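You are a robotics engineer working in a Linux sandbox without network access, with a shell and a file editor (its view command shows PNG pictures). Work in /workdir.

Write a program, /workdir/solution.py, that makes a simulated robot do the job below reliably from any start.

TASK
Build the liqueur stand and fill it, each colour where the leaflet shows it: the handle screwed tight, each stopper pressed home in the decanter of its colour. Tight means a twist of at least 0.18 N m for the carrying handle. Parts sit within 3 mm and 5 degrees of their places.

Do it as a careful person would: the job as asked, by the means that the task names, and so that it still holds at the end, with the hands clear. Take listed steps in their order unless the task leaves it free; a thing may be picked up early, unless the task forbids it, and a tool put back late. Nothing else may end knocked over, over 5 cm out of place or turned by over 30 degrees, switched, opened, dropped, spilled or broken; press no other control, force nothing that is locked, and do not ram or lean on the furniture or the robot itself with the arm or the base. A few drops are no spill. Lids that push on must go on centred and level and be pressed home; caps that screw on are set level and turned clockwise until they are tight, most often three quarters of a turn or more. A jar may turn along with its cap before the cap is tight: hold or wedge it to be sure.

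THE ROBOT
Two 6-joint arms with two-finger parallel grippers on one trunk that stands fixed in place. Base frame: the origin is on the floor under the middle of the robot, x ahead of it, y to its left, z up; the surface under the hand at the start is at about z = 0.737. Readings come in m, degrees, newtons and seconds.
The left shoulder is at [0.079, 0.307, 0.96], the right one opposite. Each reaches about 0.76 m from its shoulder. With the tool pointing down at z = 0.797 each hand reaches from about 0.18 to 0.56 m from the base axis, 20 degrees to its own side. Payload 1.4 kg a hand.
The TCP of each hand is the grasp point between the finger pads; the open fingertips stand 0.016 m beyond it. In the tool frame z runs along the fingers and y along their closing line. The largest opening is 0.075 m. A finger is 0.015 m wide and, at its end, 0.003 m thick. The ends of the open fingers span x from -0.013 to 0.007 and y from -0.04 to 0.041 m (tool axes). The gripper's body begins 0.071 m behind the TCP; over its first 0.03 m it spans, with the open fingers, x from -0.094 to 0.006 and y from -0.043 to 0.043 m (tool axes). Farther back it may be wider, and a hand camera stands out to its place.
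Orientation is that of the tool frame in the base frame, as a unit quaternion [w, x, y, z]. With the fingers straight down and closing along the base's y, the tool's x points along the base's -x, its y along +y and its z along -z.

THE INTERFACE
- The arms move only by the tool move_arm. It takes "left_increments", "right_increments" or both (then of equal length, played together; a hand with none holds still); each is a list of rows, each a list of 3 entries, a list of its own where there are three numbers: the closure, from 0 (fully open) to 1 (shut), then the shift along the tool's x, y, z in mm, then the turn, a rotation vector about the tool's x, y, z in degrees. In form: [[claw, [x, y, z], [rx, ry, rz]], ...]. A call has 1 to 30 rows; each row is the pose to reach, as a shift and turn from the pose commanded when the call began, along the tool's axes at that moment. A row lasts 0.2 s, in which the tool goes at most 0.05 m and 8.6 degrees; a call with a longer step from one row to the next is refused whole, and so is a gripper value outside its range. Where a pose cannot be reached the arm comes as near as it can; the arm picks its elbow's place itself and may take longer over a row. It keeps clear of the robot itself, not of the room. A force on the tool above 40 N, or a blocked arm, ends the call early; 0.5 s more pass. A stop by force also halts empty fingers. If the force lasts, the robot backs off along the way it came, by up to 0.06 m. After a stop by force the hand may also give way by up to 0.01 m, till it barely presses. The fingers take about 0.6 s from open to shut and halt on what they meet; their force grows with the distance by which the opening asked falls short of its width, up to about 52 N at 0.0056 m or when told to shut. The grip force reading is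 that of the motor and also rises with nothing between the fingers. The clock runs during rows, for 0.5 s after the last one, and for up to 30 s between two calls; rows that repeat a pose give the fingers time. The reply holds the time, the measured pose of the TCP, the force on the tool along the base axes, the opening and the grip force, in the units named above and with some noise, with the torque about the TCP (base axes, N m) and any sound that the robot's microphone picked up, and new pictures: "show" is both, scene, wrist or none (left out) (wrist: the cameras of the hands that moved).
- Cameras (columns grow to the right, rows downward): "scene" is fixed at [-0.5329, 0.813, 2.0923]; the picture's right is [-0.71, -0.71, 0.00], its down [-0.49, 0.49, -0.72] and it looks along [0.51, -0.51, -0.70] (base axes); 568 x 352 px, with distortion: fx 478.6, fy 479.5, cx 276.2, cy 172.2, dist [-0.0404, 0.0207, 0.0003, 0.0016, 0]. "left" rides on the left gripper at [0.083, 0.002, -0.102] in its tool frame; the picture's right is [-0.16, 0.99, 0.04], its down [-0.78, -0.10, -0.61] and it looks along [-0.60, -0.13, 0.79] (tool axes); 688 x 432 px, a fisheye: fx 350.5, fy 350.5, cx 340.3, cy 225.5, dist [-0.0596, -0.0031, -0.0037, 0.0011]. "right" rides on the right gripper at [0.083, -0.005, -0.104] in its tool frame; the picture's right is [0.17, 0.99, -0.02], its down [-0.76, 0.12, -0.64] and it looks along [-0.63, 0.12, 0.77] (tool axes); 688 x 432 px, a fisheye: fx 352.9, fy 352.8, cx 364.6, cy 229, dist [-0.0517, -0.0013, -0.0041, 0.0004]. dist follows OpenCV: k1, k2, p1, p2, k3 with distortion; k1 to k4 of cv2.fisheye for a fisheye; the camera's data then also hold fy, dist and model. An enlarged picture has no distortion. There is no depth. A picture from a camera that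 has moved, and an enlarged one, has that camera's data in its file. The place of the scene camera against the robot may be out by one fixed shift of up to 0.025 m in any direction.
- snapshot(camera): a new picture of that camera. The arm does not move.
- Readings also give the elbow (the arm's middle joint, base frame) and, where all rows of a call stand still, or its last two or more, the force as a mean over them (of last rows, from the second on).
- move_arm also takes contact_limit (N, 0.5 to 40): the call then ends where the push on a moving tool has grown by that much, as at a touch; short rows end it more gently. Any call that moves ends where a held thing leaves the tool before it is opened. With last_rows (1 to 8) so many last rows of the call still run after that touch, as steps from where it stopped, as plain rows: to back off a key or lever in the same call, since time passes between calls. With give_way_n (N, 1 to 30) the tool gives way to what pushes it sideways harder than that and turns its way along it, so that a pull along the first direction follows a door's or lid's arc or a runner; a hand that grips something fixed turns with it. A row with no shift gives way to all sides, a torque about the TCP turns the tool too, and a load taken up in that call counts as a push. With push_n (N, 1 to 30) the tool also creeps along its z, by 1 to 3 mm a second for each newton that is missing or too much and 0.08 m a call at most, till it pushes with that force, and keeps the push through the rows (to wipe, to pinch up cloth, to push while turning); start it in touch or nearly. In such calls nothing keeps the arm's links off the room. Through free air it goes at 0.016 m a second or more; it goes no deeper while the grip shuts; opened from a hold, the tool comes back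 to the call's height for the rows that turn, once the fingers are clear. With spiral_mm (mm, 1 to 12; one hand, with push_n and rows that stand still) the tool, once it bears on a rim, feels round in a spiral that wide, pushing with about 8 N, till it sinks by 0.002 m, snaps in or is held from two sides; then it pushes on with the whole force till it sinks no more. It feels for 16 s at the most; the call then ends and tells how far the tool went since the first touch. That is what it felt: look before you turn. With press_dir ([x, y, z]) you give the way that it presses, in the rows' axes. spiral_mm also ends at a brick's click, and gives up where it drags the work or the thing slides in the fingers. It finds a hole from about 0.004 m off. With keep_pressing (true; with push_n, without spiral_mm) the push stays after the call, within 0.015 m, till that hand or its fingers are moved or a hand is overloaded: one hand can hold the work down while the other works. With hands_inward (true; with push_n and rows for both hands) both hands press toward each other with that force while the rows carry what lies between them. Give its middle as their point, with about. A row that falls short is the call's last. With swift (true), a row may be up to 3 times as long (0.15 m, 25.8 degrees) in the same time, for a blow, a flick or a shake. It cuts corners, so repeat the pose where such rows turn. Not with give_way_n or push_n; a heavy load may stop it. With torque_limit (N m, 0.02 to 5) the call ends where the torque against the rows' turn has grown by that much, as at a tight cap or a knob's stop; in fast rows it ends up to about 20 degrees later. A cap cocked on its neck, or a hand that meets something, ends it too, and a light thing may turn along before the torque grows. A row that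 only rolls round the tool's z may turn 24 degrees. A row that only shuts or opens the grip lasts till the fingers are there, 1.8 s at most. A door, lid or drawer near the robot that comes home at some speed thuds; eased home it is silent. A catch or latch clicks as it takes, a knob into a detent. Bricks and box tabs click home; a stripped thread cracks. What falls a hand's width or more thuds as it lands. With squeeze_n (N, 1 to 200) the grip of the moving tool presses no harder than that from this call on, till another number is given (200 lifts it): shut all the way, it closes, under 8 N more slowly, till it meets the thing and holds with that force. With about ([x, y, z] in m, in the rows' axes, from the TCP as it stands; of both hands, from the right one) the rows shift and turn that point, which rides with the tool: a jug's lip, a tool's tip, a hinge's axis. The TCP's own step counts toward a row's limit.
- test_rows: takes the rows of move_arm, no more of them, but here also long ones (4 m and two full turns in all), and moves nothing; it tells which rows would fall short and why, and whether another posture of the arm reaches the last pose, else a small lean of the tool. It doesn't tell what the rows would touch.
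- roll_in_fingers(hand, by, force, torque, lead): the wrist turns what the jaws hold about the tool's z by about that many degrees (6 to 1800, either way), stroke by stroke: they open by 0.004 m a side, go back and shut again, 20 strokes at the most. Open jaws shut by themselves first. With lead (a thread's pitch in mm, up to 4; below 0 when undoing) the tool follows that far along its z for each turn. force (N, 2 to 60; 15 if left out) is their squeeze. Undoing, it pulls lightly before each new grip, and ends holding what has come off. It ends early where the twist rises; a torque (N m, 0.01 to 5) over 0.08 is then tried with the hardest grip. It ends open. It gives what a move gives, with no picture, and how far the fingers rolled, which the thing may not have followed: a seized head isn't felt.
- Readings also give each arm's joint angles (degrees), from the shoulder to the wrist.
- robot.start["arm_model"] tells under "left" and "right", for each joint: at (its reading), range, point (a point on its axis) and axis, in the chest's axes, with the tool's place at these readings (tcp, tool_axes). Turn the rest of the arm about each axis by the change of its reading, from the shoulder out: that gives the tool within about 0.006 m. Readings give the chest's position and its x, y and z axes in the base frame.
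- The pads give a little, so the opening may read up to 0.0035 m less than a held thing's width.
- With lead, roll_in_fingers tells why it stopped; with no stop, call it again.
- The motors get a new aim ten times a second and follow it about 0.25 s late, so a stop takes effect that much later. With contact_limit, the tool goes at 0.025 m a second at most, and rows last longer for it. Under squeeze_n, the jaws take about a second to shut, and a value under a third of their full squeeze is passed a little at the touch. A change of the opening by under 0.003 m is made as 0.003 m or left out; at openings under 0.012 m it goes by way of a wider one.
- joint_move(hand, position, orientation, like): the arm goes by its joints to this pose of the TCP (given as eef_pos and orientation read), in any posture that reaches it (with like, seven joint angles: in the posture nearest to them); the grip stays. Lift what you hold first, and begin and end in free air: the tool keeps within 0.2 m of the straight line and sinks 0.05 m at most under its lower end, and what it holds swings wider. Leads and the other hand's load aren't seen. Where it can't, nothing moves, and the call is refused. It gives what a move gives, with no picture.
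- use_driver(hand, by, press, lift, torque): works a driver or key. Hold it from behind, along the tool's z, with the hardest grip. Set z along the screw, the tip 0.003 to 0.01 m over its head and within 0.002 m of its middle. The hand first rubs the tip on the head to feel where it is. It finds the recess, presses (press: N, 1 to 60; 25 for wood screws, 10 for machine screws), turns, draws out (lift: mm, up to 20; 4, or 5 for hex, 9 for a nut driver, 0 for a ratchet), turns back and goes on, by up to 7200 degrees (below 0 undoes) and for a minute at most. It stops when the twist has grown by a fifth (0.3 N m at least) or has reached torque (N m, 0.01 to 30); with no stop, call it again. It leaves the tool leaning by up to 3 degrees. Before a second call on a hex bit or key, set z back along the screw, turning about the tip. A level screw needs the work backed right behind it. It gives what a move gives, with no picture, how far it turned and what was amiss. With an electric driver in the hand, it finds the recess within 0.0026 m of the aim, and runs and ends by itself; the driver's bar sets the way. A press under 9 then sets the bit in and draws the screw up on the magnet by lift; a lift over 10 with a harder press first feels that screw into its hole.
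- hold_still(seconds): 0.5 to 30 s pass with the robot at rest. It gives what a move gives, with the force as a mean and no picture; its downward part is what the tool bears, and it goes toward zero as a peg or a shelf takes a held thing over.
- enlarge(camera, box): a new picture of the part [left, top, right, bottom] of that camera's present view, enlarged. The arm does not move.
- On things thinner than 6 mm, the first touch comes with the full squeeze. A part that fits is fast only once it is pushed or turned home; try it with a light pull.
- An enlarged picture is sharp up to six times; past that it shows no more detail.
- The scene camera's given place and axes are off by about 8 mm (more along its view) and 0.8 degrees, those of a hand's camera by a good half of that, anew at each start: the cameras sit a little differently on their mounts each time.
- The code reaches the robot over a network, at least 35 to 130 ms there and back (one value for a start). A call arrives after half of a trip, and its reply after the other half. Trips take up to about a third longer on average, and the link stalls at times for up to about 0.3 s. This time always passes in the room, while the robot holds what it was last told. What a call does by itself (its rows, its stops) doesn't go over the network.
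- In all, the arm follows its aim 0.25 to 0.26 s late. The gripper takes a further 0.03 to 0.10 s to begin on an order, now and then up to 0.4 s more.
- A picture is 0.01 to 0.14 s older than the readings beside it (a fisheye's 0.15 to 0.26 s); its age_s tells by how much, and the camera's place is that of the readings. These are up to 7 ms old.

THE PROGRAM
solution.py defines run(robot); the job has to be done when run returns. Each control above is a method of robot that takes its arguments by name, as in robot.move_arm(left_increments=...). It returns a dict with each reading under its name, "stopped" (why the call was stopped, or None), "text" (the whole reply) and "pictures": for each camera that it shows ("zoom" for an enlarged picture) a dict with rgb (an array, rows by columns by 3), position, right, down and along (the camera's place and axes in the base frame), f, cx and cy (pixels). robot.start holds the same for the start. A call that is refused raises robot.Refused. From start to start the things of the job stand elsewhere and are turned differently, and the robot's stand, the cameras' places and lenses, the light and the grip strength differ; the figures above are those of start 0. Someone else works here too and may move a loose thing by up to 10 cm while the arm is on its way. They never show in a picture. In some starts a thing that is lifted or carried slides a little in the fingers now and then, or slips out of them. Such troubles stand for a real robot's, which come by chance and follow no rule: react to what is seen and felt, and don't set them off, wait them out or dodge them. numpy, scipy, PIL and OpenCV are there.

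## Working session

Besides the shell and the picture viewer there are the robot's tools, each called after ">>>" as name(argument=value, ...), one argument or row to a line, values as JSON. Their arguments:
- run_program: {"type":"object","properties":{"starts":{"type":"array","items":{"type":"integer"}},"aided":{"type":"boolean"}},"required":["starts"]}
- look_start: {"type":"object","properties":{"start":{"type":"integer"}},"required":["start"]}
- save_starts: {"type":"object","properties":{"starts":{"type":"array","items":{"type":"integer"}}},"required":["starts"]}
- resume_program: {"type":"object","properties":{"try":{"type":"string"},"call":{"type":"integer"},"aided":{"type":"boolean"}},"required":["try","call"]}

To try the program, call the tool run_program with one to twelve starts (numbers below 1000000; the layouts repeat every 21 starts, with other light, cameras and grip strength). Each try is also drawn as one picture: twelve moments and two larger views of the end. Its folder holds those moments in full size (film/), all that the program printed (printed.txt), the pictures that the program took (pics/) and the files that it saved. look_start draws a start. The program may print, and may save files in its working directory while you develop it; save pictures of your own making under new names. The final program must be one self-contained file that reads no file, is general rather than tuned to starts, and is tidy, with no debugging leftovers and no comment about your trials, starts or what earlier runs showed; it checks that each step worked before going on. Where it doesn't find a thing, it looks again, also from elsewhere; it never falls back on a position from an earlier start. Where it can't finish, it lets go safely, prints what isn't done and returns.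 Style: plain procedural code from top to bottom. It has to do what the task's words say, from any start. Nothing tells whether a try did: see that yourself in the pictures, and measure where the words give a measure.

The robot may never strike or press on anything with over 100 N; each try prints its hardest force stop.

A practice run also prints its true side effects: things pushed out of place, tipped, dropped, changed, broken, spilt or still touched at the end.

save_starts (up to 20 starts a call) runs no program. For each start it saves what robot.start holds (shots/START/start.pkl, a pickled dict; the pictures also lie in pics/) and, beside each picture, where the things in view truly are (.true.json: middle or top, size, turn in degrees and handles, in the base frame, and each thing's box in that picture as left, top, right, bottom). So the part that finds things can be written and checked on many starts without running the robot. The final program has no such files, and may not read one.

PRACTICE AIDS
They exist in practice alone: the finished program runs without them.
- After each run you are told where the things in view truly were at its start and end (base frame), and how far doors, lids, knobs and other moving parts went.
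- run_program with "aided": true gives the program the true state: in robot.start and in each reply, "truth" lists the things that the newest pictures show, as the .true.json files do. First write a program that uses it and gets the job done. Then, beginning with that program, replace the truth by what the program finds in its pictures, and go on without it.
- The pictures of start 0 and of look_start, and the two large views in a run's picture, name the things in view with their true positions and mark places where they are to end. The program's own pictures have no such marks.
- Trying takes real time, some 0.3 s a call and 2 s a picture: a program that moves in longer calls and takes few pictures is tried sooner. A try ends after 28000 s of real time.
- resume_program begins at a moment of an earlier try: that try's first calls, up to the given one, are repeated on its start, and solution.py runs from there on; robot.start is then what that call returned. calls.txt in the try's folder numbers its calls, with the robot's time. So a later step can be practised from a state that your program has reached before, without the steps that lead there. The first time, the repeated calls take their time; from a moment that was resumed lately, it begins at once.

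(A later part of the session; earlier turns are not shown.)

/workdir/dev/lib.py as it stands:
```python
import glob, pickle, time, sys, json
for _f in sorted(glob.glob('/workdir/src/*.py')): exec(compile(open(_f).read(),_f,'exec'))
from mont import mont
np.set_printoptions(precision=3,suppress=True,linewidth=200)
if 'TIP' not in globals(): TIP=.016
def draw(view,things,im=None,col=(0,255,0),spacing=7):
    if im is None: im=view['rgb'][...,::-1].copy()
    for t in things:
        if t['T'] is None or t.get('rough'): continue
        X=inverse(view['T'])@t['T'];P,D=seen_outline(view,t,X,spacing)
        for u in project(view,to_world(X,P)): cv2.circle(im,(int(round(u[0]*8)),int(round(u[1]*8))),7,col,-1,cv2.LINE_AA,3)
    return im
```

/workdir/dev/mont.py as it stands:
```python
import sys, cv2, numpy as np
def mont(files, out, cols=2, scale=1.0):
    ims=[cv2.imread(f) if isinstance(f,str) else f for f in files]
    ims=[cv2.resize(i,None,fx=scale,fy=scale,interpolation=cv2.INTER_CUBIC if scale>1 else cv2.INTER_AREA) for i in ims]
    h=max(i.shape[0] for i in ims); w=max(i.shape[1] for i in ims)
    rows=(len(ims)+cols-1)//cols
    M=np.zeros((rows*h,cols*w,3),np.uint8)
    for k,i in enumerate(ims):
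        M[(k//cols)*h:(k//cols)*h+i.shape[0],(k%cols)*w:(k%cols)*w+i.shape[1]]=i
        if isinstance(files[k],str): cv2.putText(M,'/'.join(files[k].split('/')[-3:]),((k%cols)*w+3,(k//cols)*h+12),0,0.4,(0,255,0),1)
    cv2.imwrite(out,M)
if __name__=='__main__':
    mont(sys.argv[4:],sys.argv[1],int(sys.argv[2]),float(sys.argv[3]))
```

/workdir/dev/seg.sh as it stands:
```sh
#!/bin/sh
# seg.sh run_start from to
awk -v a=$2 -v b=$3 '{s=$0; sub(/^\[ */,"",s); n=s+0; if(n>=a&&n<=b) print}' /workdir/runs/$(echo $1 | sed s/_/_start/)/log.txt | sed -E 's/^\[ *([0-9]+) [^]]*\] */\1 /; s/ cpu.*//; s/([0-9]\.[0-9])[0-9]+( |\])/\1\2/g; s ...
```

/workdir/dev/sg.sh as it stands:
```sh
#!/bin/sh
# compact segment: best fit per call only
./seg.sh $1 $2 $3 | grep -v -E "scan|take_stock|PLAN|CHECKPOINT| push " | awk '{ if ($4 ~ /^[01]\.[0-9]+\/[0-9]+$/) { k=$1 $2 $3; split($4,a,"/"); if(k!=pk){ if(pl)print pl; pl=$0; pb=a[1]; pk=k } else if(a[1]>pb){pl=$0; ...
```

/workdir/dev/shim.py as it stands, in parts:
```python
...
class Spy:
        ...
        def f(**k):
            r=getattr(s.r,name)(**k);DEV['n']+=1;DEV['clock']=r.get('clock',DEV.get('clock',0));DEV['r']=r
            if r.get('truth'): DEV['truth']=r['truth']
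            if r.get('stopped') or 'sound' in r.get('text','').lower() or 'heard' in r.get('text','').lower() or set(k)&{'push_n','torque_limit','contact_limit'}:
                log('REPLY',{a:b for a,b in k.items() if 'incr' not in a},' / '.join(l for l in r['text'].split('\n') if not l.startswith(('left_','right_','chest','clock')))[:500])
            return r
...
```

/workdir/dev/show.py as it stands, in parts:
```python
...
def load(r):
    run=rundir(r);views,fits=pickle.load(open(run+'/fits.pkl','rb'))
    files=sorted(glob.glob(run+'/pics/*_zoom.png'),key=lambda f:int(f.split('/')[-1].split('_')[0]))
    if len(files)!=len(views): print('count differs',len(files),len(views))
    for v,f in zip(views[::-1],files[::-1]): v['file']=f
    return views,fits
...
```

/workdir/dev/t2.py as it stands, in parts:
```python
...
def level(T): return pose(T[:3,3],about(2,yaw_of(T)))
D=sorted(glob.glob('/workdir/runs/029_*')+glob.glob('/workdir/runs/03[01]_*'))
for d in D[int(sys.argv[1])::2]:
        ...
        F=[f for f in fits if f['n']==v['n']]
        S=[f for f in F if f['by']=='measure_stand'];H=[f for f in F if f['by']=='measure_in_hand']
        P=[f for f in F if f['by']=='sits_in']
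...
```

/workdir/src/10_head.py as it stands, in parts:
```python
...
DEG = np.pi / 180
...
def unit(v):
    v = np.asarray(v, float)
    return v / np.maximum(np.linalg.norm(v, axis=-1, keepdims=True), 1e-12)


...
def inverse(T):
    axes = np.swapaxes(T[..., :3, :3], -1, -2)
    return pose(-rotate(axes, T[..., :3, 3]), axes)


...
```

View /workdir/v/a.png

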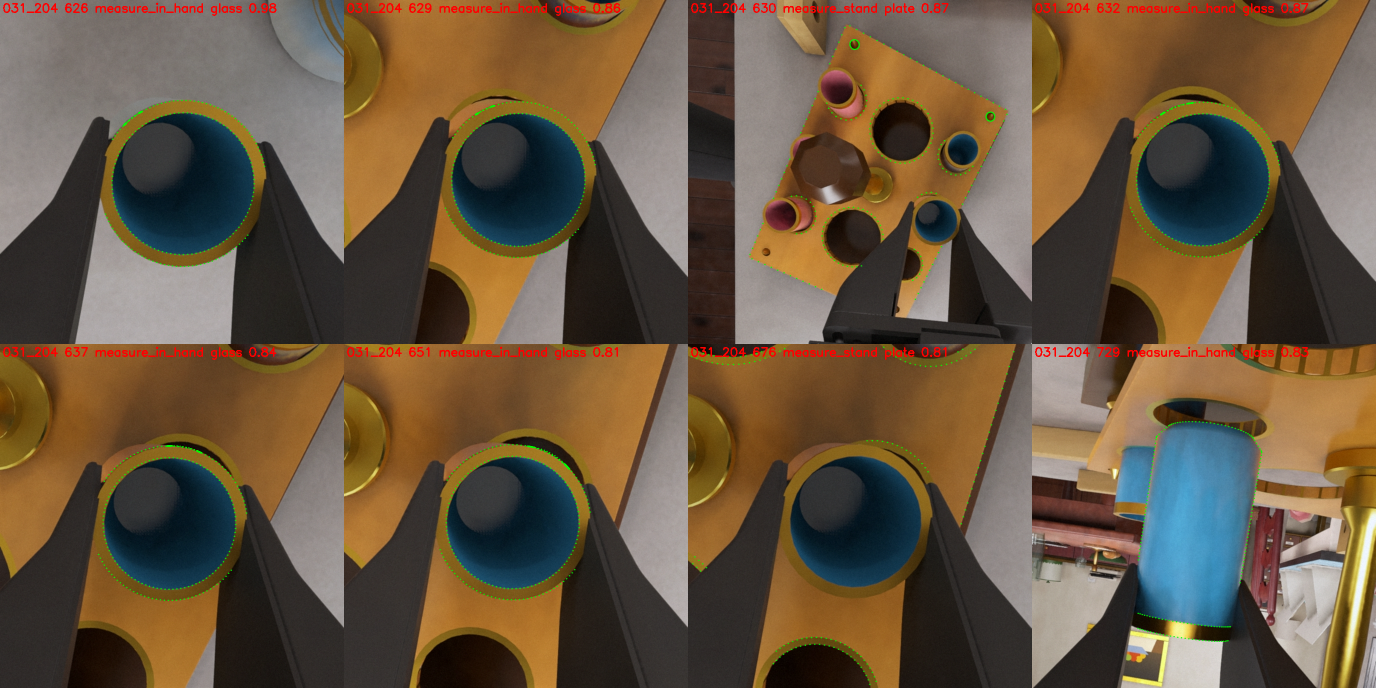

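```bash
cd /workdir/dev; cat > t5.py <<'E'
from lib import *
import glob,show,collections
R=collections.defaultdict(list)
for d in sorted(glob.glob('/workdir/runs/029_*')+glob.glob('/workdir/runs/03[01]_*')):
    r=d.split('/')[-1].replace('start','');views,fits=show.load(r)
    for v in views:
        H=[f for f in fits if f['n']==v['n'] and f['by']=='measure_in_hand']
        if H:
            h=max(H,key=lambda f:f['match']);I=inverse(v['fingers'][0]['T'])@h['T']
            R[h['kind']].append((abs(I[1,2])/DEG,h['match'],r,v['n'],np.degrees(np.arccos(abs(unit(v['T'][:3,3]-v['fingers'][0]['T'][:3,3])@h['T'][:3,2])))))
for k,L in R.items():
    print(k,len(L),np.percentile([x[0] for x in L],[50,90,97,100]).round(1),'low match',[(x[2],x[3],round(x[1],2)) for x in L if x[1]<.45][:8],'tilted',[(x[2],x[3],round(float(x[0])),round(float(x[4]))) for x in L if x[0]>3][:14])
E
python3 t5.py; ./sg.sh 031_208 218 253 | grep -v "find_st" | cut -c1-110 | head -60
```

```text
pillar 401 [0.1 0.3 0.4 0.5] low match [] tilted []
plate 105 [0.1 0.7 1.8 2.1] low match [('030_178', 246, 0.22), ('030_178', 250, 0.29), ('030_178', 259, 0.28), ('030_178', 268, 0.28), ('030_178', 277, 0.24), ('030_178', 284, 0.36), ('030_178', 291, 0.38), ('030_178', 298, 0.35)] tilted []
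handle 112 [0.2 0.6 0.8 1. ] low match [] tilted []
glass 429 [ 0.3  0.8  1.8 10.6] low match [] tilted [('031_204', 629, 4, 7), ('031_204', 632, 4, 8), ('031_204', 635, 6, 8), ('031_204', 637, 8, 8), ('031_204', 645, 9, 8), ('031_204', 649, 10, 8), ('031_204', 651, 10, 8), ('031_204', 671, 10, 8), ('031_204', 674, 10, 8), ('031_204', 676, 11, 8), ('031_204', 705, 11, 8)]
decanter 147 [0.2 0.4 0.5 0.5] low match [] tilted []
stopper 160 [0.2 0.5 0.6 4.1] low match [] tilted [('030_205', 148, 4, 26), ('030_205', 151, 4, 26)]
218 sits_in pillar 0.77/401 d [-0.1 -0.4 -0.5] [-40.5 -40.4 0.2] foot [425.7 65.3 8.1]
218 < sits_in True
218 MOVE pillar 2.0 left base [402.0 41.7 763.5] [0.3 0.3 -0.8] [0.7 -0.7 -0.] grip [-9.5 0. 33.4] 29
218 > pick dict
222 measure pillar 0.73/425 d [-1.2 -0.7 0.0] [-40.6 -40.3 0.1] foot [424.5 64.5 8.2]
223 glide l [-2.5 -0.9 -2.4] miss [0.1 -0.5 0.5] Fz 1.6 w 28.0 
224 glide l [-0.1 0.5 -36.5] miss [2.7 0.7 8.7] Fz 9.2 w 28.0 
225 glide l [-2.7 -0.7 -8.7] miss [5.2 0.5 7.3] Fz 11.8 w 27.8 
226 glide l [-5.2 -0.5 -7.3] miss [6.0 0.4 6.3] Fz 13.9 w 27.8 
227 glide l [-0.2 0.2 40.] miss [-5.0 -1.3 -13.5] Fz 2.5 w 28.0 
227 < pick False
227 MOVE pillar 2.9 right base [398.2 38.3 763.2] [0.5 0.5 -0.7] [-0.7 0.7 0.0] grip [9.1 0. 37.1] 29
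227 > pick dict
232 measure glass 0.37/135 d [4.8 0.8 1.4] [56.3 10.5 -0.2] foot [194.5 220.7 29.5]
232 > forget glasspink
232 < forget None
237 measure pillar 0.80/383 d [0.0 0.5 -1.0] [-40.5 -40.4 0.0] foot [424.5 65.0 7.2]
238 glide r [1.0 -0.6 -1.7] miss [-0.4 1.0 0.4] Fz 1.6 w 28.2 
239 glide r [0.1 -0.8 -36.4] miss [0.5 1.8 0.5] Fz 1.2 w 28.2 
240 measure pillar 0.13/382 d [-1.9 0.9 0.4] [-40.8 -40.1 -0.4] foot [422.7 65.8 7.8]
241 glide r [-0.5 -1.8 -4.5] miss [1.9 3.1 2.4] Fz 2.3 w 28.2 
242 glide r [-1.9 -3.1 -2.4] miss [2.1 3.4 2.1] Fz 0. w 28.2 
243 glide r [-2.1 -3.4 -2.1] miss [1.8 2.8 2.2] Fz 0.6 w 28.2 
246 glide r [0.3 -0.3 40.] miss [-2.5 -1.8 -4.0] Fz -4. w 29.0 
246 < pick False
251 measure pillar 0.02/155 d [-9.0 9.3 -0.0] [-40.0 -40.9 0.0] foot [415.3 74.6 7.2]
251 > forget pillarbrass
251 < forget None
253 MOVE pillar 3.0 right base [425.0 95.5 763.3] [0.3 0.6 -0.7] [-0.8 0.4 0.0] grip [9.1 0. 37.1] 29
253 > pick dict
```

```bash
cd /workdir; wc -l src/*.py; cat src/75_plan.py
```

```text
   119 src/10_head.py
   102 src/15_arm.py
   230 src/20_shapes.py
   158 src/30_fit.py
    58 src/32_calibrate.py
   129 src/34_clear.py
   175 src/40_move.py
   130 src/45_base.py
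   185 src/50_find.py
   190 src/55_survey.py
   129 src/60_grips.py
   233 src/70_handle.py
   334 src/75_plan.py
   142 src/80_fasten.py
    85 src/90_run.py
  2399 total
# ---------------------------------------------------------------- planning the moves

TABLE = {"kind": "table", "T": pose()}
RELAY_COST = 1.2
SHOVE = 0.05
NO_MOVE = {"cost": np.inf}
BASE_SHIFTS = [(0, 0, 0)] + [about(2, angle * DEG) @ [-far, 0, 0] for far in (0.02, 0.038) for angle in (-80, -40, 0, 40, 80)]
BASE_TURNS = np.arange(-24, 25, 8) * DEG


def place_costs(thing, place, grips):
    return {hand: rate_grips(hand, thing, pose_of(place), grips, place["depth"] + LEAD_IN)[0] for hand in SIDE}


def best_grip(thing, T, grips, costs):
    """The cheapest way to hold a thing at T, given what each hand's grips cost at the move's other end."""
    best = NO_MOVE
    for hand, cost in costs.items():
        usable = some_grips(dict(grips, cost=grips["cost"] + cost), np.isfinite(cost))
        if len(usable["cost"]):
            here, tools = rate_grips(hand, thing, T, usable)
            i = np.argmin(here + usable["cost"])
            if here[i] + usable["cost"][i] < best["cost"]:
                best = dict(some_grips(usable, i), cost=here[i] + usable["cost"][i], hand=hand, thing=thing, tool=tools[i])
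    return best


def on_table(T):
    return {"host": TABLE, "at": T, "depth": 0.0, "proud": 0.0 if T[2, 2] > 0.7 else 0.01}


def spare_places(thing, count):
    """Some places where a thing could be set down for a while: on bare table, or for the plate on its rest."""
    kind, chance, cells = thing["kind"], world["chance"], world["cells"]
    if kind == "plate":
        steps = chance.uniform(-1, 1, (12 * count, 6)) * (0, 0, 1.6, 0.016, 0.045, 0)
        steps[:, 3] *= np.cos(steps[:, 2])
        poses = shifted(known("rest")[0]["T"] @ nudge(steps), UP * height_of("rest"))
        room = clearance(placed_balls(poses, thing_balls(kind)), obstacles(thing, *known("rest")))
        return [on_table(T) for T in poses[room > 4 * MM]]
    taken = clearance(np.append(cells + UP * 0.01, 0 * cells[..., :1], axis=2)[..., None, :], obstacles()) < 0.035
    cells = cells[cv2.erode(np.uint8((world["bare"] > 0) | taken), np.ones((3, 3), np.uint8), borderValue=0) > 0]
    places = []
    for _ in range(count):
        lying = kind in ("stopper", "pillar") or (not upright(thing) and chance.random() < 0.5)
        poses = shifted(resting_poses(kind, lying, 24)[chance.integers(24)], cells)
        room = clearance(placed_balls(poses, thing_balls(kind)), obstacles(thing))
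        cost = length(cells[:, :2] - chance.normal((0.42, 0), (0.08, 0.25))) - 3 * room
        if (room > 0.015).any():
            places.append(on_table(poses[np.argmin(cost + 9 * (room <= 0.015))]))
    return places


def cheapest(moves):
    return min(moves, key=lambda move: move["cost"], default=NO_MOVE)


def moves_to(thing, stops, grips):
    """The best move of a thing to each of some places that it can reach."""
    rated = {hand: rate_grips(hand, thing, thing["T"], grips) for hand in SIDE}
    grips, costs = dict(grips, index=np.arange(len(grips["T"]))), {hand: rated[hand][0] for hand in SIDE}
    moves = [dict(best_grip(thing, pose_of(stop), grips, costs), to=stop) for stop in stops]
    return [dict(move, tool=rated[move["hand"]][1][move["index"]]) for move in moves if np.isfinite(move["cost"])]


def later_costs(things, holes):
    """For each of the things, how much harder it gets to fill the holes with the others once that one is used."""
    if not 0 < len(holes) < len(things):
        return np.zeros(len(things))
    grips = grips_of(things[0]["kind"])
    costs = [[min(best_grip(thing, thing["T"], grips, there)["cost"], 6) for thing in things]
             for there in (place_costs(things[0], place, grips) for place in holes)]
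    totals = {order: sum(row[i] for row, i in zip(costs, order)) for order in itertools.permutations(range(len(things)), len(holes))}
    without = np.array([min(total for order, total in totals.items() if i not in order) for i in range(len(things))])
    return without - without.min()


def plan_move(things, place, holes):
    """The best first move that brings one of the things to a place: straight there, or by way of a stop."""
    moves, later = [], dict(zip(map(id, things), later_costs(things, [h for h in holes if h["colour"] == place["colour"]])))
    for awkward, count, good_enough in ((False, 12, 3.5), (True, 16, 7), (True, 40, 20)):
        grips = grips_of(things[0]["kind"], awkward)
        there = place_costs(things[0], place, grips)
        moves += [dict(best_grip(thing, thing["T"], grips, there), to=place) for thing in things]
        if cheapest(moves)["cost"] > good_enough:
            stops = [dict(stop, onward=RELAY_COST + best_grip(things[0], pose_of(stop), grips, there)["cost"])
                     for stop in holes + spare_places(things[0], count)]
            stops = [stop for stop in stops if stop["onward"] < cheapest(moves)["cost"]]
            for thing in things:
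                first = any_grips(thing) if good_enough > 7 else grips
                moves += [dict(move, cost=move["cost"] + move["to"]["onward"]) for move in moves_to(thing, stops, first)]
        if cheapest(moves)["cost"] < good_enough + RELAY_COST:
            break
    return min(moves, key=lambda move: move["cost"] + later.get(id(move.get("thing")), 0))


def cost_among(things, thing, grips=None):
    """What the easiest grip on a thing would cost if only these other things were there."""
    present, world["things"] = world["things"], things
    grips = grips or any_grips(thing)
    cost = best_grip(thing, thing["T"], grips, dict.fromkeys(SIDE, 0 * grips["cost"]))["cost"]
    world["things"] = present
    return cost


def move_away(thing, point):
    """The best move of a thing to a handy place that is well away from a point."""
    grips = grips_of(thing["kind"])
    stops = [stop for stop in spare_places(thing, 40) if length(stop["at"][:3, 3] - point) > 0.24
             and cost_among(obstacles(thing), dict(thing, T=stop["at"]), grips) < 1]
    return cheapest(moves_to(thing, stops, any_grips(thing)))


def shove_along(thing, way):
    """The best push of a lying thing along a way with shut fingers; the handier it lies then, the cheaper."""
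    path = shifted(thing["T"], np.outer([0.4, 0.7, 1], way * SHOVE))
    if clearance(placed_balls(path, thing_balls(thing["kind"])), obstacles(thing)).min() < 5 * MM:
        return NO_MOVE
    behind = middle_of(thing) - np.outer(np.arange(0, 0.1, MM), way)
    behind = behind[np.argmax(distance(thing, to_local(thing["T"], behind)) > 0.014)]
    push, moves = way * (SHOVE + 0.008), []
    for hand in SIDE:
        x, y, _ = to_local(SHOULDER[hand], behind)
        yaw, pitch, roll = world["chance"].uniform((-0.6, 1.9, -1.7), (0.6, 3.1, 1.7), (8000, 3)).T
        tools = pose(behind, about(2, yaw + np.arctan2(y, x)) @ about(1, pitch) @ about(2, roll)) @ pose((0, 0, 3 * MM - TIP))
        cost = np.zeros(len(tools))
        for step in np.outer([0, 1, 0.5], push):
            free = np.isfinite(cost)
            cost[free] += rate_tools(hand, shifted(tools[free], step), 0 * cost[free], thing, shifted(thing["T"], step), HOVER) / 3
        moves.append({"cost": cost.min(), "hand": hand, "thing": thing, "tool": tools[cost.argmin()], "push": push})
    move, shoved = cheapest(moves), dict(thing, T=path[-1])
    if np.isfinite(move["cost"]):
        move["cost"] += min(cost_among(obstacles(thing), shoved, grips_of(thing["kind"], awkward=True)), 5)
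        move["cost"] += 150 * max(min(length((middle_of(shoved) - SHOULDER[hand][:3, 3])[:2]) for hand in SIDE) - 0.64, 0)
    return dict(move, width=0.0, opening=0.0)


def make_room(thing):
    """A move that frees a thing which is hard to grip: a loose neighbour is taken away, or else it is shoved."""
    others = [t for t in loose_things() if t is not thing and t["kind"] in PROFILE]
    others.sort(key=lambda t: length(middle_of(t) - middle_of(thing)))
    present = cost_among(obstacles(), thing)
    if present < 5:
        return NO_MOVE
    for count, other in enumerate(others[:5], 1):
        if cost_among(obstacles(*others[:count]), thing) < min(present - 3, 7):
            move = move_away(other, middle_of(thing))
            if np.isfinite(move["cost"]):
                return move
    return cheapest(shove_along(thing, way) for way in about(2, np.arange(0, 360, 15) * DEG)[:, 0] if not upright(thing))


def unless_too_hard(move, things):
    """The given move of one of the things; if it is very hard, a move that frees one of them first."""
    freeing = cheapest(make_room(thing) for thing in things if move["cost"] > 10)
    return freeing if np.isfinite(freeing["cost"]) else move


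def set_aside(hand):
    """Put down on the table what the hand holds, if anything. A thing that hangs askew touches down early."""
    thing = arms[hand]["held"]
    places = spare_places(thing, 30) + [on_table(thing["origin"])] if thing else []
    costs = [rate_grips(hand, thing, pose_of(place), grip_now(hand))[0][0] for place in places]
    for i, early in zip(np.argsort(costs), (0.0, 0.01, 0.02, 0.02)):
        if not has_dropped(hand) and lead_in(hand, dict(places[i], proud=max(places[i]["proud"], early))):
            let_go(hand, arms[hand]["release"])
            rise(hand)


def shove(move):
    """Push a thing along with shut fingers; where it ends up has to be seen."""
    glide(move["hand"], shifted(tool_pose(move["hand"]), move["push"]), 0.1)
    rise(move["hand"])
    forget(move["thing"])


def carry_out(move):
    """Shove a thing, or pick it up and put it into a place. Tells whether it is seen to sit there."""
    hand = move["hand"]
    if not (grasp if "push" in move else pick)(move):
        world["failures"].append((hand, move["tool"]))
    elif "push" in move:
        shove(move)
    elif lead_in(hand, move["to"]):
        let_go(hand, move["opening"])
        rise(hand)
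        return sits_in(hand, move["thing"], move["to"])
    else:
        world["failures"].append((hand, tool_pose(hand)))
        set_aside(hand)
    return False


def hands_are_free():
    return not any(arm["held"] for arm in arms.values())


def working_cost(base, T):
    """How hard it would be to lay the plate and to put in the glasses next to the handle, with the base at pose T."""
    parts = [{"kind": kind, "T": shifted(T, (0.008, 0, 0)) @ pose(sized([0, y, z]))}
             for kind, y, z in (("plate", 0, 49.5), ("handle", 0, 54.5), ("glass", 56, 22.3), ("glass", -56, 22.3))]
    # On the table the camera bars the flattest grips, so they take a stop in another hole.
    grips = plain_grips("glass")
    grips["cost"] += RELAY_COST * (grips["T"][:, 2, 2] > -0.45)
    filling = max(cost_among(parts, glass, grips) for glass in parts[2:])
    # Until the plate gives a hold for it, the base can be shifted but hardly turned.
    plate, grips = known("plate")[0], grips_of("plate")
    there = place_costs(plate, on_table(pose(T[:3, 3] + (0.004, 0, 0.08), base["T"][:3, :3])), grips)
    relayed = 1.5 + min(np.min(cost + grips["cost"]) for cost in there.values())
    return filling + min(best_grip(plate, plate["T"], grips, there)["cost"], relayed, 9)


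def in_the_way(base, goal, things):
    """Those of the things that the base would come up against if it were shifted and then turned to a pose."""
    unturned = pose(goal[:3, 3], base["T"][:3, :3])
    swept = placed_balls(np.vstack([between(T, unturned, np.linspace(0, 1, 4)) for T in (base["T"], goal)]), thing_balls("base"))
    gaps = [clearance(swept, [thing]) for thing in things]
    return [thing for thing, gap in zip(things, gaps) if gap.min() < min(0, gap[0] - 2 * MM)]


def handy_pose(base):
    """Where the base should stand: as it does, or shifted a little if that makes the work much easier."""
    others, options = [thing for thing in obstacles(*known("pillar")) if not thing.get("mounted")], []
    for shift, angle in itertools.product(BASE_SHIFTS, BASE_TURNS):
        T = shifted(base["T"], shift) @ pose(axes=about(2, angle))
        barring = in_the_way(base, between(base["T"], T, 1.1), others)
        if all(other["kind"] in GRIP_PLACES for other in barring):
            options.append((1.2 + 0.2 * len(barring) + 0.1 * abs(angle), T))
    best = (working_cost(base, base["T"]), base["T"])
    for bother, T in sorted(options, key=lambda option: option[0]):
        cost = bother + working_cost(base, T) if bother + 1.8 < best[0] else np.inf
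        if cost < best[0]:
            best = (cost, T)
    return best[1]


def fetch_early(base, goal):
    """Bring forward what is in the base's way, and what the stand will hide from the hands once it is built up."""
    stand = [{"kind": "stand", "T": goal, "box": sized([(-x, -y, 0), (x, y, z)])}
             for x, y, z in ((122, 87, 23), (115, 81, 56), (73, 71, 79), (81, 26, 95), (67, 16, 175))]
    for _ in range(8):
        take_stock([])
        fixed, moves = obstacles(base, *[t for t in loose_things() if sort_of(t) != "rack"]), []
        for thing in known("glass") + known("decanter") + known("stopper") + known("handle"):
            later = cost_among(fixed + stand[:2 if thing["kind"] == "handle" else 5], thing)
            if (later > 3.5 and later > min(cost_among(fixed + [base], thing) + 1.3, 7)) or in_the_way(base, goal, [thing]):
                moves.append(unless_too_hard(move_away(thing, goal[:3, 3]), [thing]))
        if np.isinf(cheapest(moves)["cost"]) or not hands_are_free():
            break
        carry_out(cheapest(moves))


def sliding_grip(part, change):
    """The best grip on the base's post or on the plate for sliding the stand by a change of pose."""
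    kind = "post" if part["kind"] == "base" else "plate"
    grips, ways = plain_grips(kind), list(itertools.product(SIDE, spins_of(kind)))
    cost = grips["cost"]
    for step in (change, inverse(change)):
        move_stand(step)
        cost = cost + [rate_tools(hand, part["T"] @ spin @ grips["T"], grips["opening"], part, part["T"], HOVER) for hand, spin in ways]
    way, i = np.unravel_index(cost.argmin(), cost.shape)
    return dict(some_grips(grips, i), cost=cost[way, i], hand=ways[way][0], thing=part, tool=part["T"] @ ways[way][1] @ grips["T"][i])


def slide_stand(part, goal):
    """Slide the stand over the table by the base or the plate, if the way is clear, until it is seen at its goal.

    The hand turns farther by the slack of fingers and pins. A plate that this has raised from its pillars counts as loose again.
    """
    base, slack = known("base")[0], 2.5 * DEG
    for _ in range(3):
        left = as_nudge(inverse(base["T"]) @ goal)
        if not part["mounted"] or (length(left[3:]) < 0.012 and (part is base or abs(left[2]) < 3 * DEG)):
            break
        end = pose(goal[:3, 3], base["T"][:3, :3]) if part is base else goal @ pose(axes=about(2, slack * np.sign(left[2])))
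        blocked = in_the_way(base, end if part is base else goal, [thing for thing in obstacles() if not thing.get("mounted")])
        move = NO_MOVE if blocked else sliding_grip(part, end @ inverse(base["T"]))
        if np.isfinite(move["cost"]) and grasp(move):
            hand, before = move["hand"], tool_pose(move["hand"])
            drag(hand, shifted(end, UP * (base["T"] - end)[2, 3]) @ inverse(base["T"]) @ before)
            move_stand(tool_pose(hand) @ inverse(before))
            set_fingers(hand, move["opening"], 2)
            rise(hand)
            find_stand_again(hand)
            part["mounted"] = part is base or sits_in(hand, part, part["place"])
            slack = np.clip(0.8 * wrap(yaw_of(end) - yaw_of(base["T"])) * np.sign(left[2]), 0, 8 * DEG)


def make_handy(part):
    """Slide the stand to where it is easy to work on; that place is chosen anew if someone has moved it."""
    base = known("base")[0]
    if length(base["T"][:3, 3] - base.get("left at", 0)) > 0.02:
        base["goal"] = handy_pose(base)
        fetch_early(base, base["goal"])
    slide_stand(part, base["goal"])
    base["left at"] = base["T"][:3, 3]


def easiest_order(kind, places):
    """An order in which to fill places so that those filled early bar the later ones least."""
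    grips = plain_grips(kind)
    things, order = [{"kind": kind, "T": pose_of(place), "place": place} for place in places], []
    while things:
        costs = [cost_among(obstacles() + things, thing, grips) + 3 * thing["T"][0, 3] for thing in things]
        order.insert(0, things.pop(np.argmin(costs))["place"])
    return order


def next_move(things, place, holes):
    """The move that gets one of the things nearer to a place; what is in the way there goes first."""
    shaft = placed_balls(shifted(pose_of(place), np.outer([0, 0.02, 0.04], UP)), thing_balls(things[0]["kind"]))
    for other in loose_things():
        if other["kind"] in PROFILE and clearance(shaft, [other]).min() < 2 * MM:
            if not any(other is thing for thing in things):
                return move_away(other, middle_of(other))
            things = [other]
    return unless_too_hard(plan_move(things, place, holes), things)


def bring(kind, place, holes=()):
    """Get a thing of that kind and of the place's colour into it, trying again as need be. Returns it, or None."""
    for _ in range(12):
        take_stock([kind])
        things = [t for t in loose_things() if t["kind"] == kind and place["colour"] in (None, t["colour"])]
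        move = next_move(things, place, list(holes)) if things and hands_are_free() else NO_MOVE
        if np.isinf(move["cost"]):
            return None
        if carry_out(move) and move["to"] is place:
            thing = move["thing"]
            thing.update(mounted=True, place=place, T=carried(kind, thing["T"], pose_of(place)) @ thing["T"])
            return thing
    return None
```

```bash
cd /workdir; cat src/70_handle.py; cat dev/rep.py; cat dev/mk.sh; cat dev/x7.py
```

```text
# ---------------------------------------------------------------- picking up and putting in
# A place is a pose "at" in the frame of a "host", with the "depth" by which the thing sinks into it.

def pose_of(place, lift=0.0):
    return shifted(place["host"]["T"] @ place["at"], UP * lift)


def carried(kind, old, new):
    """The least motion that takes a thing from one pose to another, leaving out turns that change nothing."""
    if kind in SLAB:
        new = min(new @ spins_of(kind), key=lambda T: abs(wrap(yaw_of(T) - yaw_of(old))))
        return new @ inverse(old)
    return pose(new[:3, 3], align(old[:3, 2], new[:3, 2])) @ pose(-old[:3, 3])


def measure_in_hand(hand, view, flip=False):
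    """Find how the held thing sits in the fingers; it may have slid or swung between the pads."""
    thing, tool = arms[hand]["held"], tool_pose(hand)
    before, best = thing["T"], None
    for swing, doubt in [(0, 2)] + [(angle, 9) for angle in (0, 4, -4, 9, -9, 16, -16, 26, -26)]:
        thing["T"] = tool @ pose(axes=about(1, swing * DEG)) @ thing["in hand"]
        found = best_fit(view, thing, (2, 6, 2, doubt + 1, 1, doubt + 1), doubt * MM, tool[:3, :3], flip)
        if matches(found, best["match"] + 0.04 if best else 0.4):
            best = found
        if matches(best, 0.62):
            break
    thing["T"] = best["T"] if best else before
    thing["in hand"] = inverse(tool) @ thing["T"]


def move_stand(change):
    for thing in world["things"]:
        if thing.get("mounted"):
            moved = change @ thing["T"]
            thing["T"] = pose(moved[:3, 3], about(2, yaw_of(moved)))


def measure_stand(hand, part, doubt, view=None):
    """Look at the base or the plate and correct the pose of all that is mounted. A close view tells little of the height."""
    if view:
        found = best_fit(view, part, (0.03, 0.03, 0.3, 1.5, 1.5, 0.3), doubt)
    else:
        spread = (0.15, 0.15, 0.4 * doubt / MM, doubt / MM, doubt / MM, 1.2)
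        found = best_fit(look_at(hand, part, 0.0, 0.75), part, spread, doubt, depths=(0, -doubt, doubt))
    if matches(found, 0.45):
        move_stand(found["T"] @ inverse(part["T"]))
    return matches(found, 0.45)


def measure_host(hand, host, view=None):
    """Correct the pose of what takes a thing: by a close picture if there is one, else by ever wider ones.

    A decanter that is hidden behind its stopper is placed by the plate.
    """
    correct = measure_stand if host["kind"] in SLAB else measure
    if host["kind"] == "table" or (view and correct(hand, host, 4 * MM, view)) or correct(hand, host, 4 * MM):
        return True
    if host["kind"] == "decanter":
        host["T"] = pose_of(host["place"])
        return measure_host(hand, host["place"]["host"])
    return correct(hand, host, 0.015)


def find_stand_again(hand):
    """Search widely for a stand that someone may have moved."""
    part = [thing for thing in known("base") + known("plate") if thing.get("mounted")][-1]
    view = go_and_see(hand, middle_of(part), 0.12, 0.4) and look_at(hand, part, 0.1)
    starts = part["T"] @ pose(axes=about(2, np.arange(-32, 33, 4) * DEG)) if view else []
    found = best_of(fit(view, part, (1, 1, 5, 100, 100, 2), 0.11, guess=T) for T in starts)
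    if matches(found):
        move_stand(found["T"] @ inverse(part["T"]))


def rise(hand, height=HOVER):
    """Go up and away, as far as the joints allow."""
    tools = backed_off(tool_pose(hand), np.linspace([height], 0, 9))
    return glide(hand, tools[np.argmax(leeway(joints_for(hand, tools)) > 0)])


def let_go(hand, opening):
    arm = arms[hand]
    del arm["held"]["in hand"]
    arm["held"] = None
    set_fingers(hand, opening, 2)


def has_dropped(hand):
    """Whether the held thing is gone from the fingers; if so, it will be searched for."""
    thing = arms[hand]["held"]
    if thing and not still_holds(hand):
        let_go(hand, 0.03)
        forget(thing)
    return not arms[hand]["held"]


def grasp(move):
    """Go to a thing, see where it is now, and shut the fingers on it. Tells whether they hold it."""
    hand, thing, tool, width, opening = (move[key] for key in ("hand", "thing", "tool", "width", "opening"))
    arm, planned = arms[hand], thing["T"]
    park(OTHER[hand])
    arm["opening"] = arm["release"] = opening
    if not travel(hand, joints_for(hand, backed_off(tool, HOVER))):
        return False
    scan(hand, middle_of(thing), 0.16)
    if not (measure_host(hand, thing) if thing.get("mounted") else is_known(thing) and measure(hand, thing, 10 * MM, flip=True)):
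        if not thing.get("mounted"):
            forget(thing)
        return False
    goal = carried(thing["kind"], planned, thing["T"]) @ tool
    if length(as_nudge(inverse(tool) @ goal) / np.repeat([0.4, 0.02], 3)) > 1:
        return False
    if np.isinf(rate_tools(hand, goal[None], np.array([opening]), thing, thing["T"], 0.02)[0]):
        return False
    reached = all(settle(hand, backed_off(goal, height), 3 * MM) for height in (HOVER, 4 * MM))
    if reached and measure(hand, thing, 2 * MM):
        goal = carried(thing["kind"], planned, thing["T"]) @ tool
    if reached and settle(hand, goal):
        play(hand, [arm["aim"]] * 4, [width + 4 * MM, width, 0, 0])
        if -7 * MM < arm["width"] - width < 6 * MM:
            return True
        set_fingers(hand, opening, 2)
    rise(hand)
    return False


def pick(move):
    """Take a thing and lift it. Tells whether it is held."""
    hand, thing = move["hand"], move["thing"]
    if not grasp(move):
        return False
    in_hand, thing["origin"] = inverse(tool_pose(hand)) @ thing["T"], thing["T"]
    pinch = pose(to_world(in_hand, UP * (move["T"][2, 3] + 8 * MM * move["T"][2, 2])))
    square = pose(axes=align(in_hand[:3, 2], unit(in_hand[:3, 2] * [1, 0, 1])))
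    arms[hand]["held"], thing["in hand"] = thing, pinch @ square @ inverse(pinch) @ in_hand
    rise(hand)
    if not has_dropped(hand):
        measure_in_hand(hand, look_at(hand, thing), flip=thing["kind"] == "pillar" and not upright(thing))
    return bool(arms[hand]["held"])


def grip_now(hand):
    arm = arms[hand]
    return {"T": inverse(arm["held"]["in hand"])[None], "opening": np.array([arm["release"]]), "cost": np.zeros(1)}


def tool_over(thing, tool, place, lift):
    """The tool's pose, much like the given one, that has the held thing so high over its place."""
    return carried(thing["kind"], tool @ thing["in hand"], pose_of(place, lift)) @ tool


def line_up(hand, tool, place):
    """Steer the held thing by sight until it hangs just over its place. Tells whether that worked."""
    thing, aim = arms[hand]["held"], tool
    for closely in [False] + [True] * 3 * (place["depth"] > 0):
        if has_dropped(hand):
            return False
        view = look_at(hand, thing, 0.012)
        measure_in_hand(hand, view)
        if not measure_host(hand, place["host"], view if closely else None):
            return False
        before, aim = aim, tool_over(thing, tool, place, max(place["depth"], place["proud"]) + 3.5 * MM)
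        if closely and length(((aim - before) @ thing["in hand"])[:3, 3]) < 1.2 * MM:
            break
        if not settle(hand, aim, 2.2 * MM):
            return False
    return True


def sink(hand, tool, place, feelers):
    """Lower the held thing into its place; where it catches on the rim, feel round a few times.

    Pressed on the rim, the wrist yields and the thing slides on outward, so each try starts a little short.
    """
    thing, depth, q = arms[hand]["held"], place["depth"], arms[hand]["q"]
    short = (tool_at(hand, pushing_down(q, 1.0)) - tool_at(hand, q))[:3, 3] * [1, 1, 0]
    offsets = [0.2 * short] + [short + about(2, 2.4 * i + feelers) @ [1.8 * MM * np.sqrt(i), 0, 0] for i in range(feelers)]

    def reaches(lift):
        stopped = glide(hand, shifted(tool_over(thing, tool, place, lift), offsets[0]), 0.08)
        return np.inf if stopped else thing["T"][2, 3] - pose_of(place)[2, 3]

    for lift in [depth - 8 * MM, depth - 14 * MM][:int(depth / 8 / MM)] + [-2 * MM]:
        while (height := reaches(lift)) > max(lift, place["proud"]) + 3.3 * MM:
            del offsets[0]
            if not offsets or height > depth + 4 * MM or np.isinf(reaches(height + 1.5 * MM)):
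                return False
        offsets[0] = offsets[0] / 2
    return True


def lead_in(hand, place):
    """Carry the held thing over a place and lower it in. Tells whether it went down."""
    thing, depth = arms[hand]["held"], place["depth"]
    for feelers in (4, 8, 12) if depth else (0,):
        cost, (tool,) = rate_grips(hand, thing, pose_of(place), grip_now(hand), depth + LEAD_IN)
        above = tool_over(thing, tool, place, depth + LEAD_IN)
        if np.isinf(cost[0]) or not travel(hand, joints_for(hand, above)):
            break
        lined_up = line_up(hand, tool, place)
        if lined_up and sink(hand, tool, place, feelers) and not has_dropped(hand):
            return True
        rise(hand, above[2, 3] - tool_pose(hand)[2, 3])
        if has_dropped(hand):
            break
        if depth and not lined_up:
            find_stand_again(hand)
    return False


def sits_in(hand, thing, place):
    """Look at a thing that was let go, from elsewhere too if need be. Tells whether it is in its place."""
    sides, seen, lean = [], False, (1.2 if thing["kind"] == "plate" and place["depth"] else 6) * DEG
    while len(sides) < 3:
        view, fits = look_at(hand, thing, 0.012), []
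        for start in (carried(thing["kind"], thing["T"], pose_of(place)) @ thing["T"], thing["T"]):
            thing["T"] = start
            fits.append(best_fit(view, thing, (1.5, 1.5, 5, 2, 2, 3), 5 * MM))
        found = best_of(fits)
        if matches(found):
            thing["T"], seen = found["T"], True
            off = inverse(pose_of(place)) @ thing["T"]
            if length(off[:2, 3]) < 4.5 * MM and off[2, 3] < place["proud"] + 3 * MM and off[2, 2] > np.cos(lean):
                return True
        if not place["depth"]:
            break
        sides.append(unit(tool_pose(hand)[:3, :3] @ [0.5, 0, -1]))
        if go_and_see(hand, middle_of(thing), 0.06, 0.25, UP, sides):
            measure_host(hand, place["host"])
    if not seen:
        forget(thing)
    return False


def rep(f,*pairs):
    f='/workdir/src/'+f if '/' not in f else f
    s=open(f).read()
    for a,b in zip(pairs[::2],pairs[1::2]):
        assert s.count(a)==1,(s.count(a),a)
        s=s.replace(a,b)
    open(f,'w').write(s)
def setfn(f,name,text):
    import re
    f='/workdir/src/'+f if '/' not in f else f
    s=open(f).read()
    m=re.search(r'^def '+name+r'\(.*?(?=^\S|\Z)',s,re.S|re.M) if False else None
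    i=s.index('\ndef '+name+'(')+1
    m=re.search(r'\n\n\n(?=\S|\Z)',s[i:])
    j=i+m.end() if m else len(s)
    open(f,'w').write(s[:i]+(text.strip('\n')+'\n\n\n' if text.strip() else '')+s[j:])
#!/bin/sh
cd /workdir; cat src/*.py dev/shim.py "$@" > solution.py; python3 -m py_compile solution.py && wc -l solution.py
_swing,_gap=swing,handle_gap
def swing(h,*a,**k):
    r=_swing(h,*a,**k);log('  swing',round(np.degrees(a[2][-1])),arms[h]['force'],arms[h]['torque'],arms[h]['width']);return r
def handle_gap(h,H,p):
    DEV['fitlog']=0;r=_gap(h,H,p);DEV['fitlog']=1;log('  gap',r and round(r*1000,2),_short(p['T']),round(np.degrees(yaw_of(p['T'])),1));return r

_gb,_play=get_bearings,play
def play(h,*a,**k):
    r=_play(h,*a,**k);A=arms[h]
    if sys._getframe(1).f_code.co_name in('push_down','drag'): log('  push',tool_pose(h)[:3,3]*1000,np.degrees(tool_pose(h)[2,:2]),np.degrees(A['q']-A['aim']).round(1),A['force'],A['torque'])
    return r
def get_bearings():
    DEV['fitlog']=0;base,plan=_gb();inventory();log(plan);checkpoint('bearings');DEV['fitlog']=1
    return base,plan
def main(robot):
    _run(robot);checkpoint('end')
    r=robot.snapshot(camera='scene');pickle.dump((robot.start.get('truth'),r.get('truth')),open('truth.pkl','wb'))
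```

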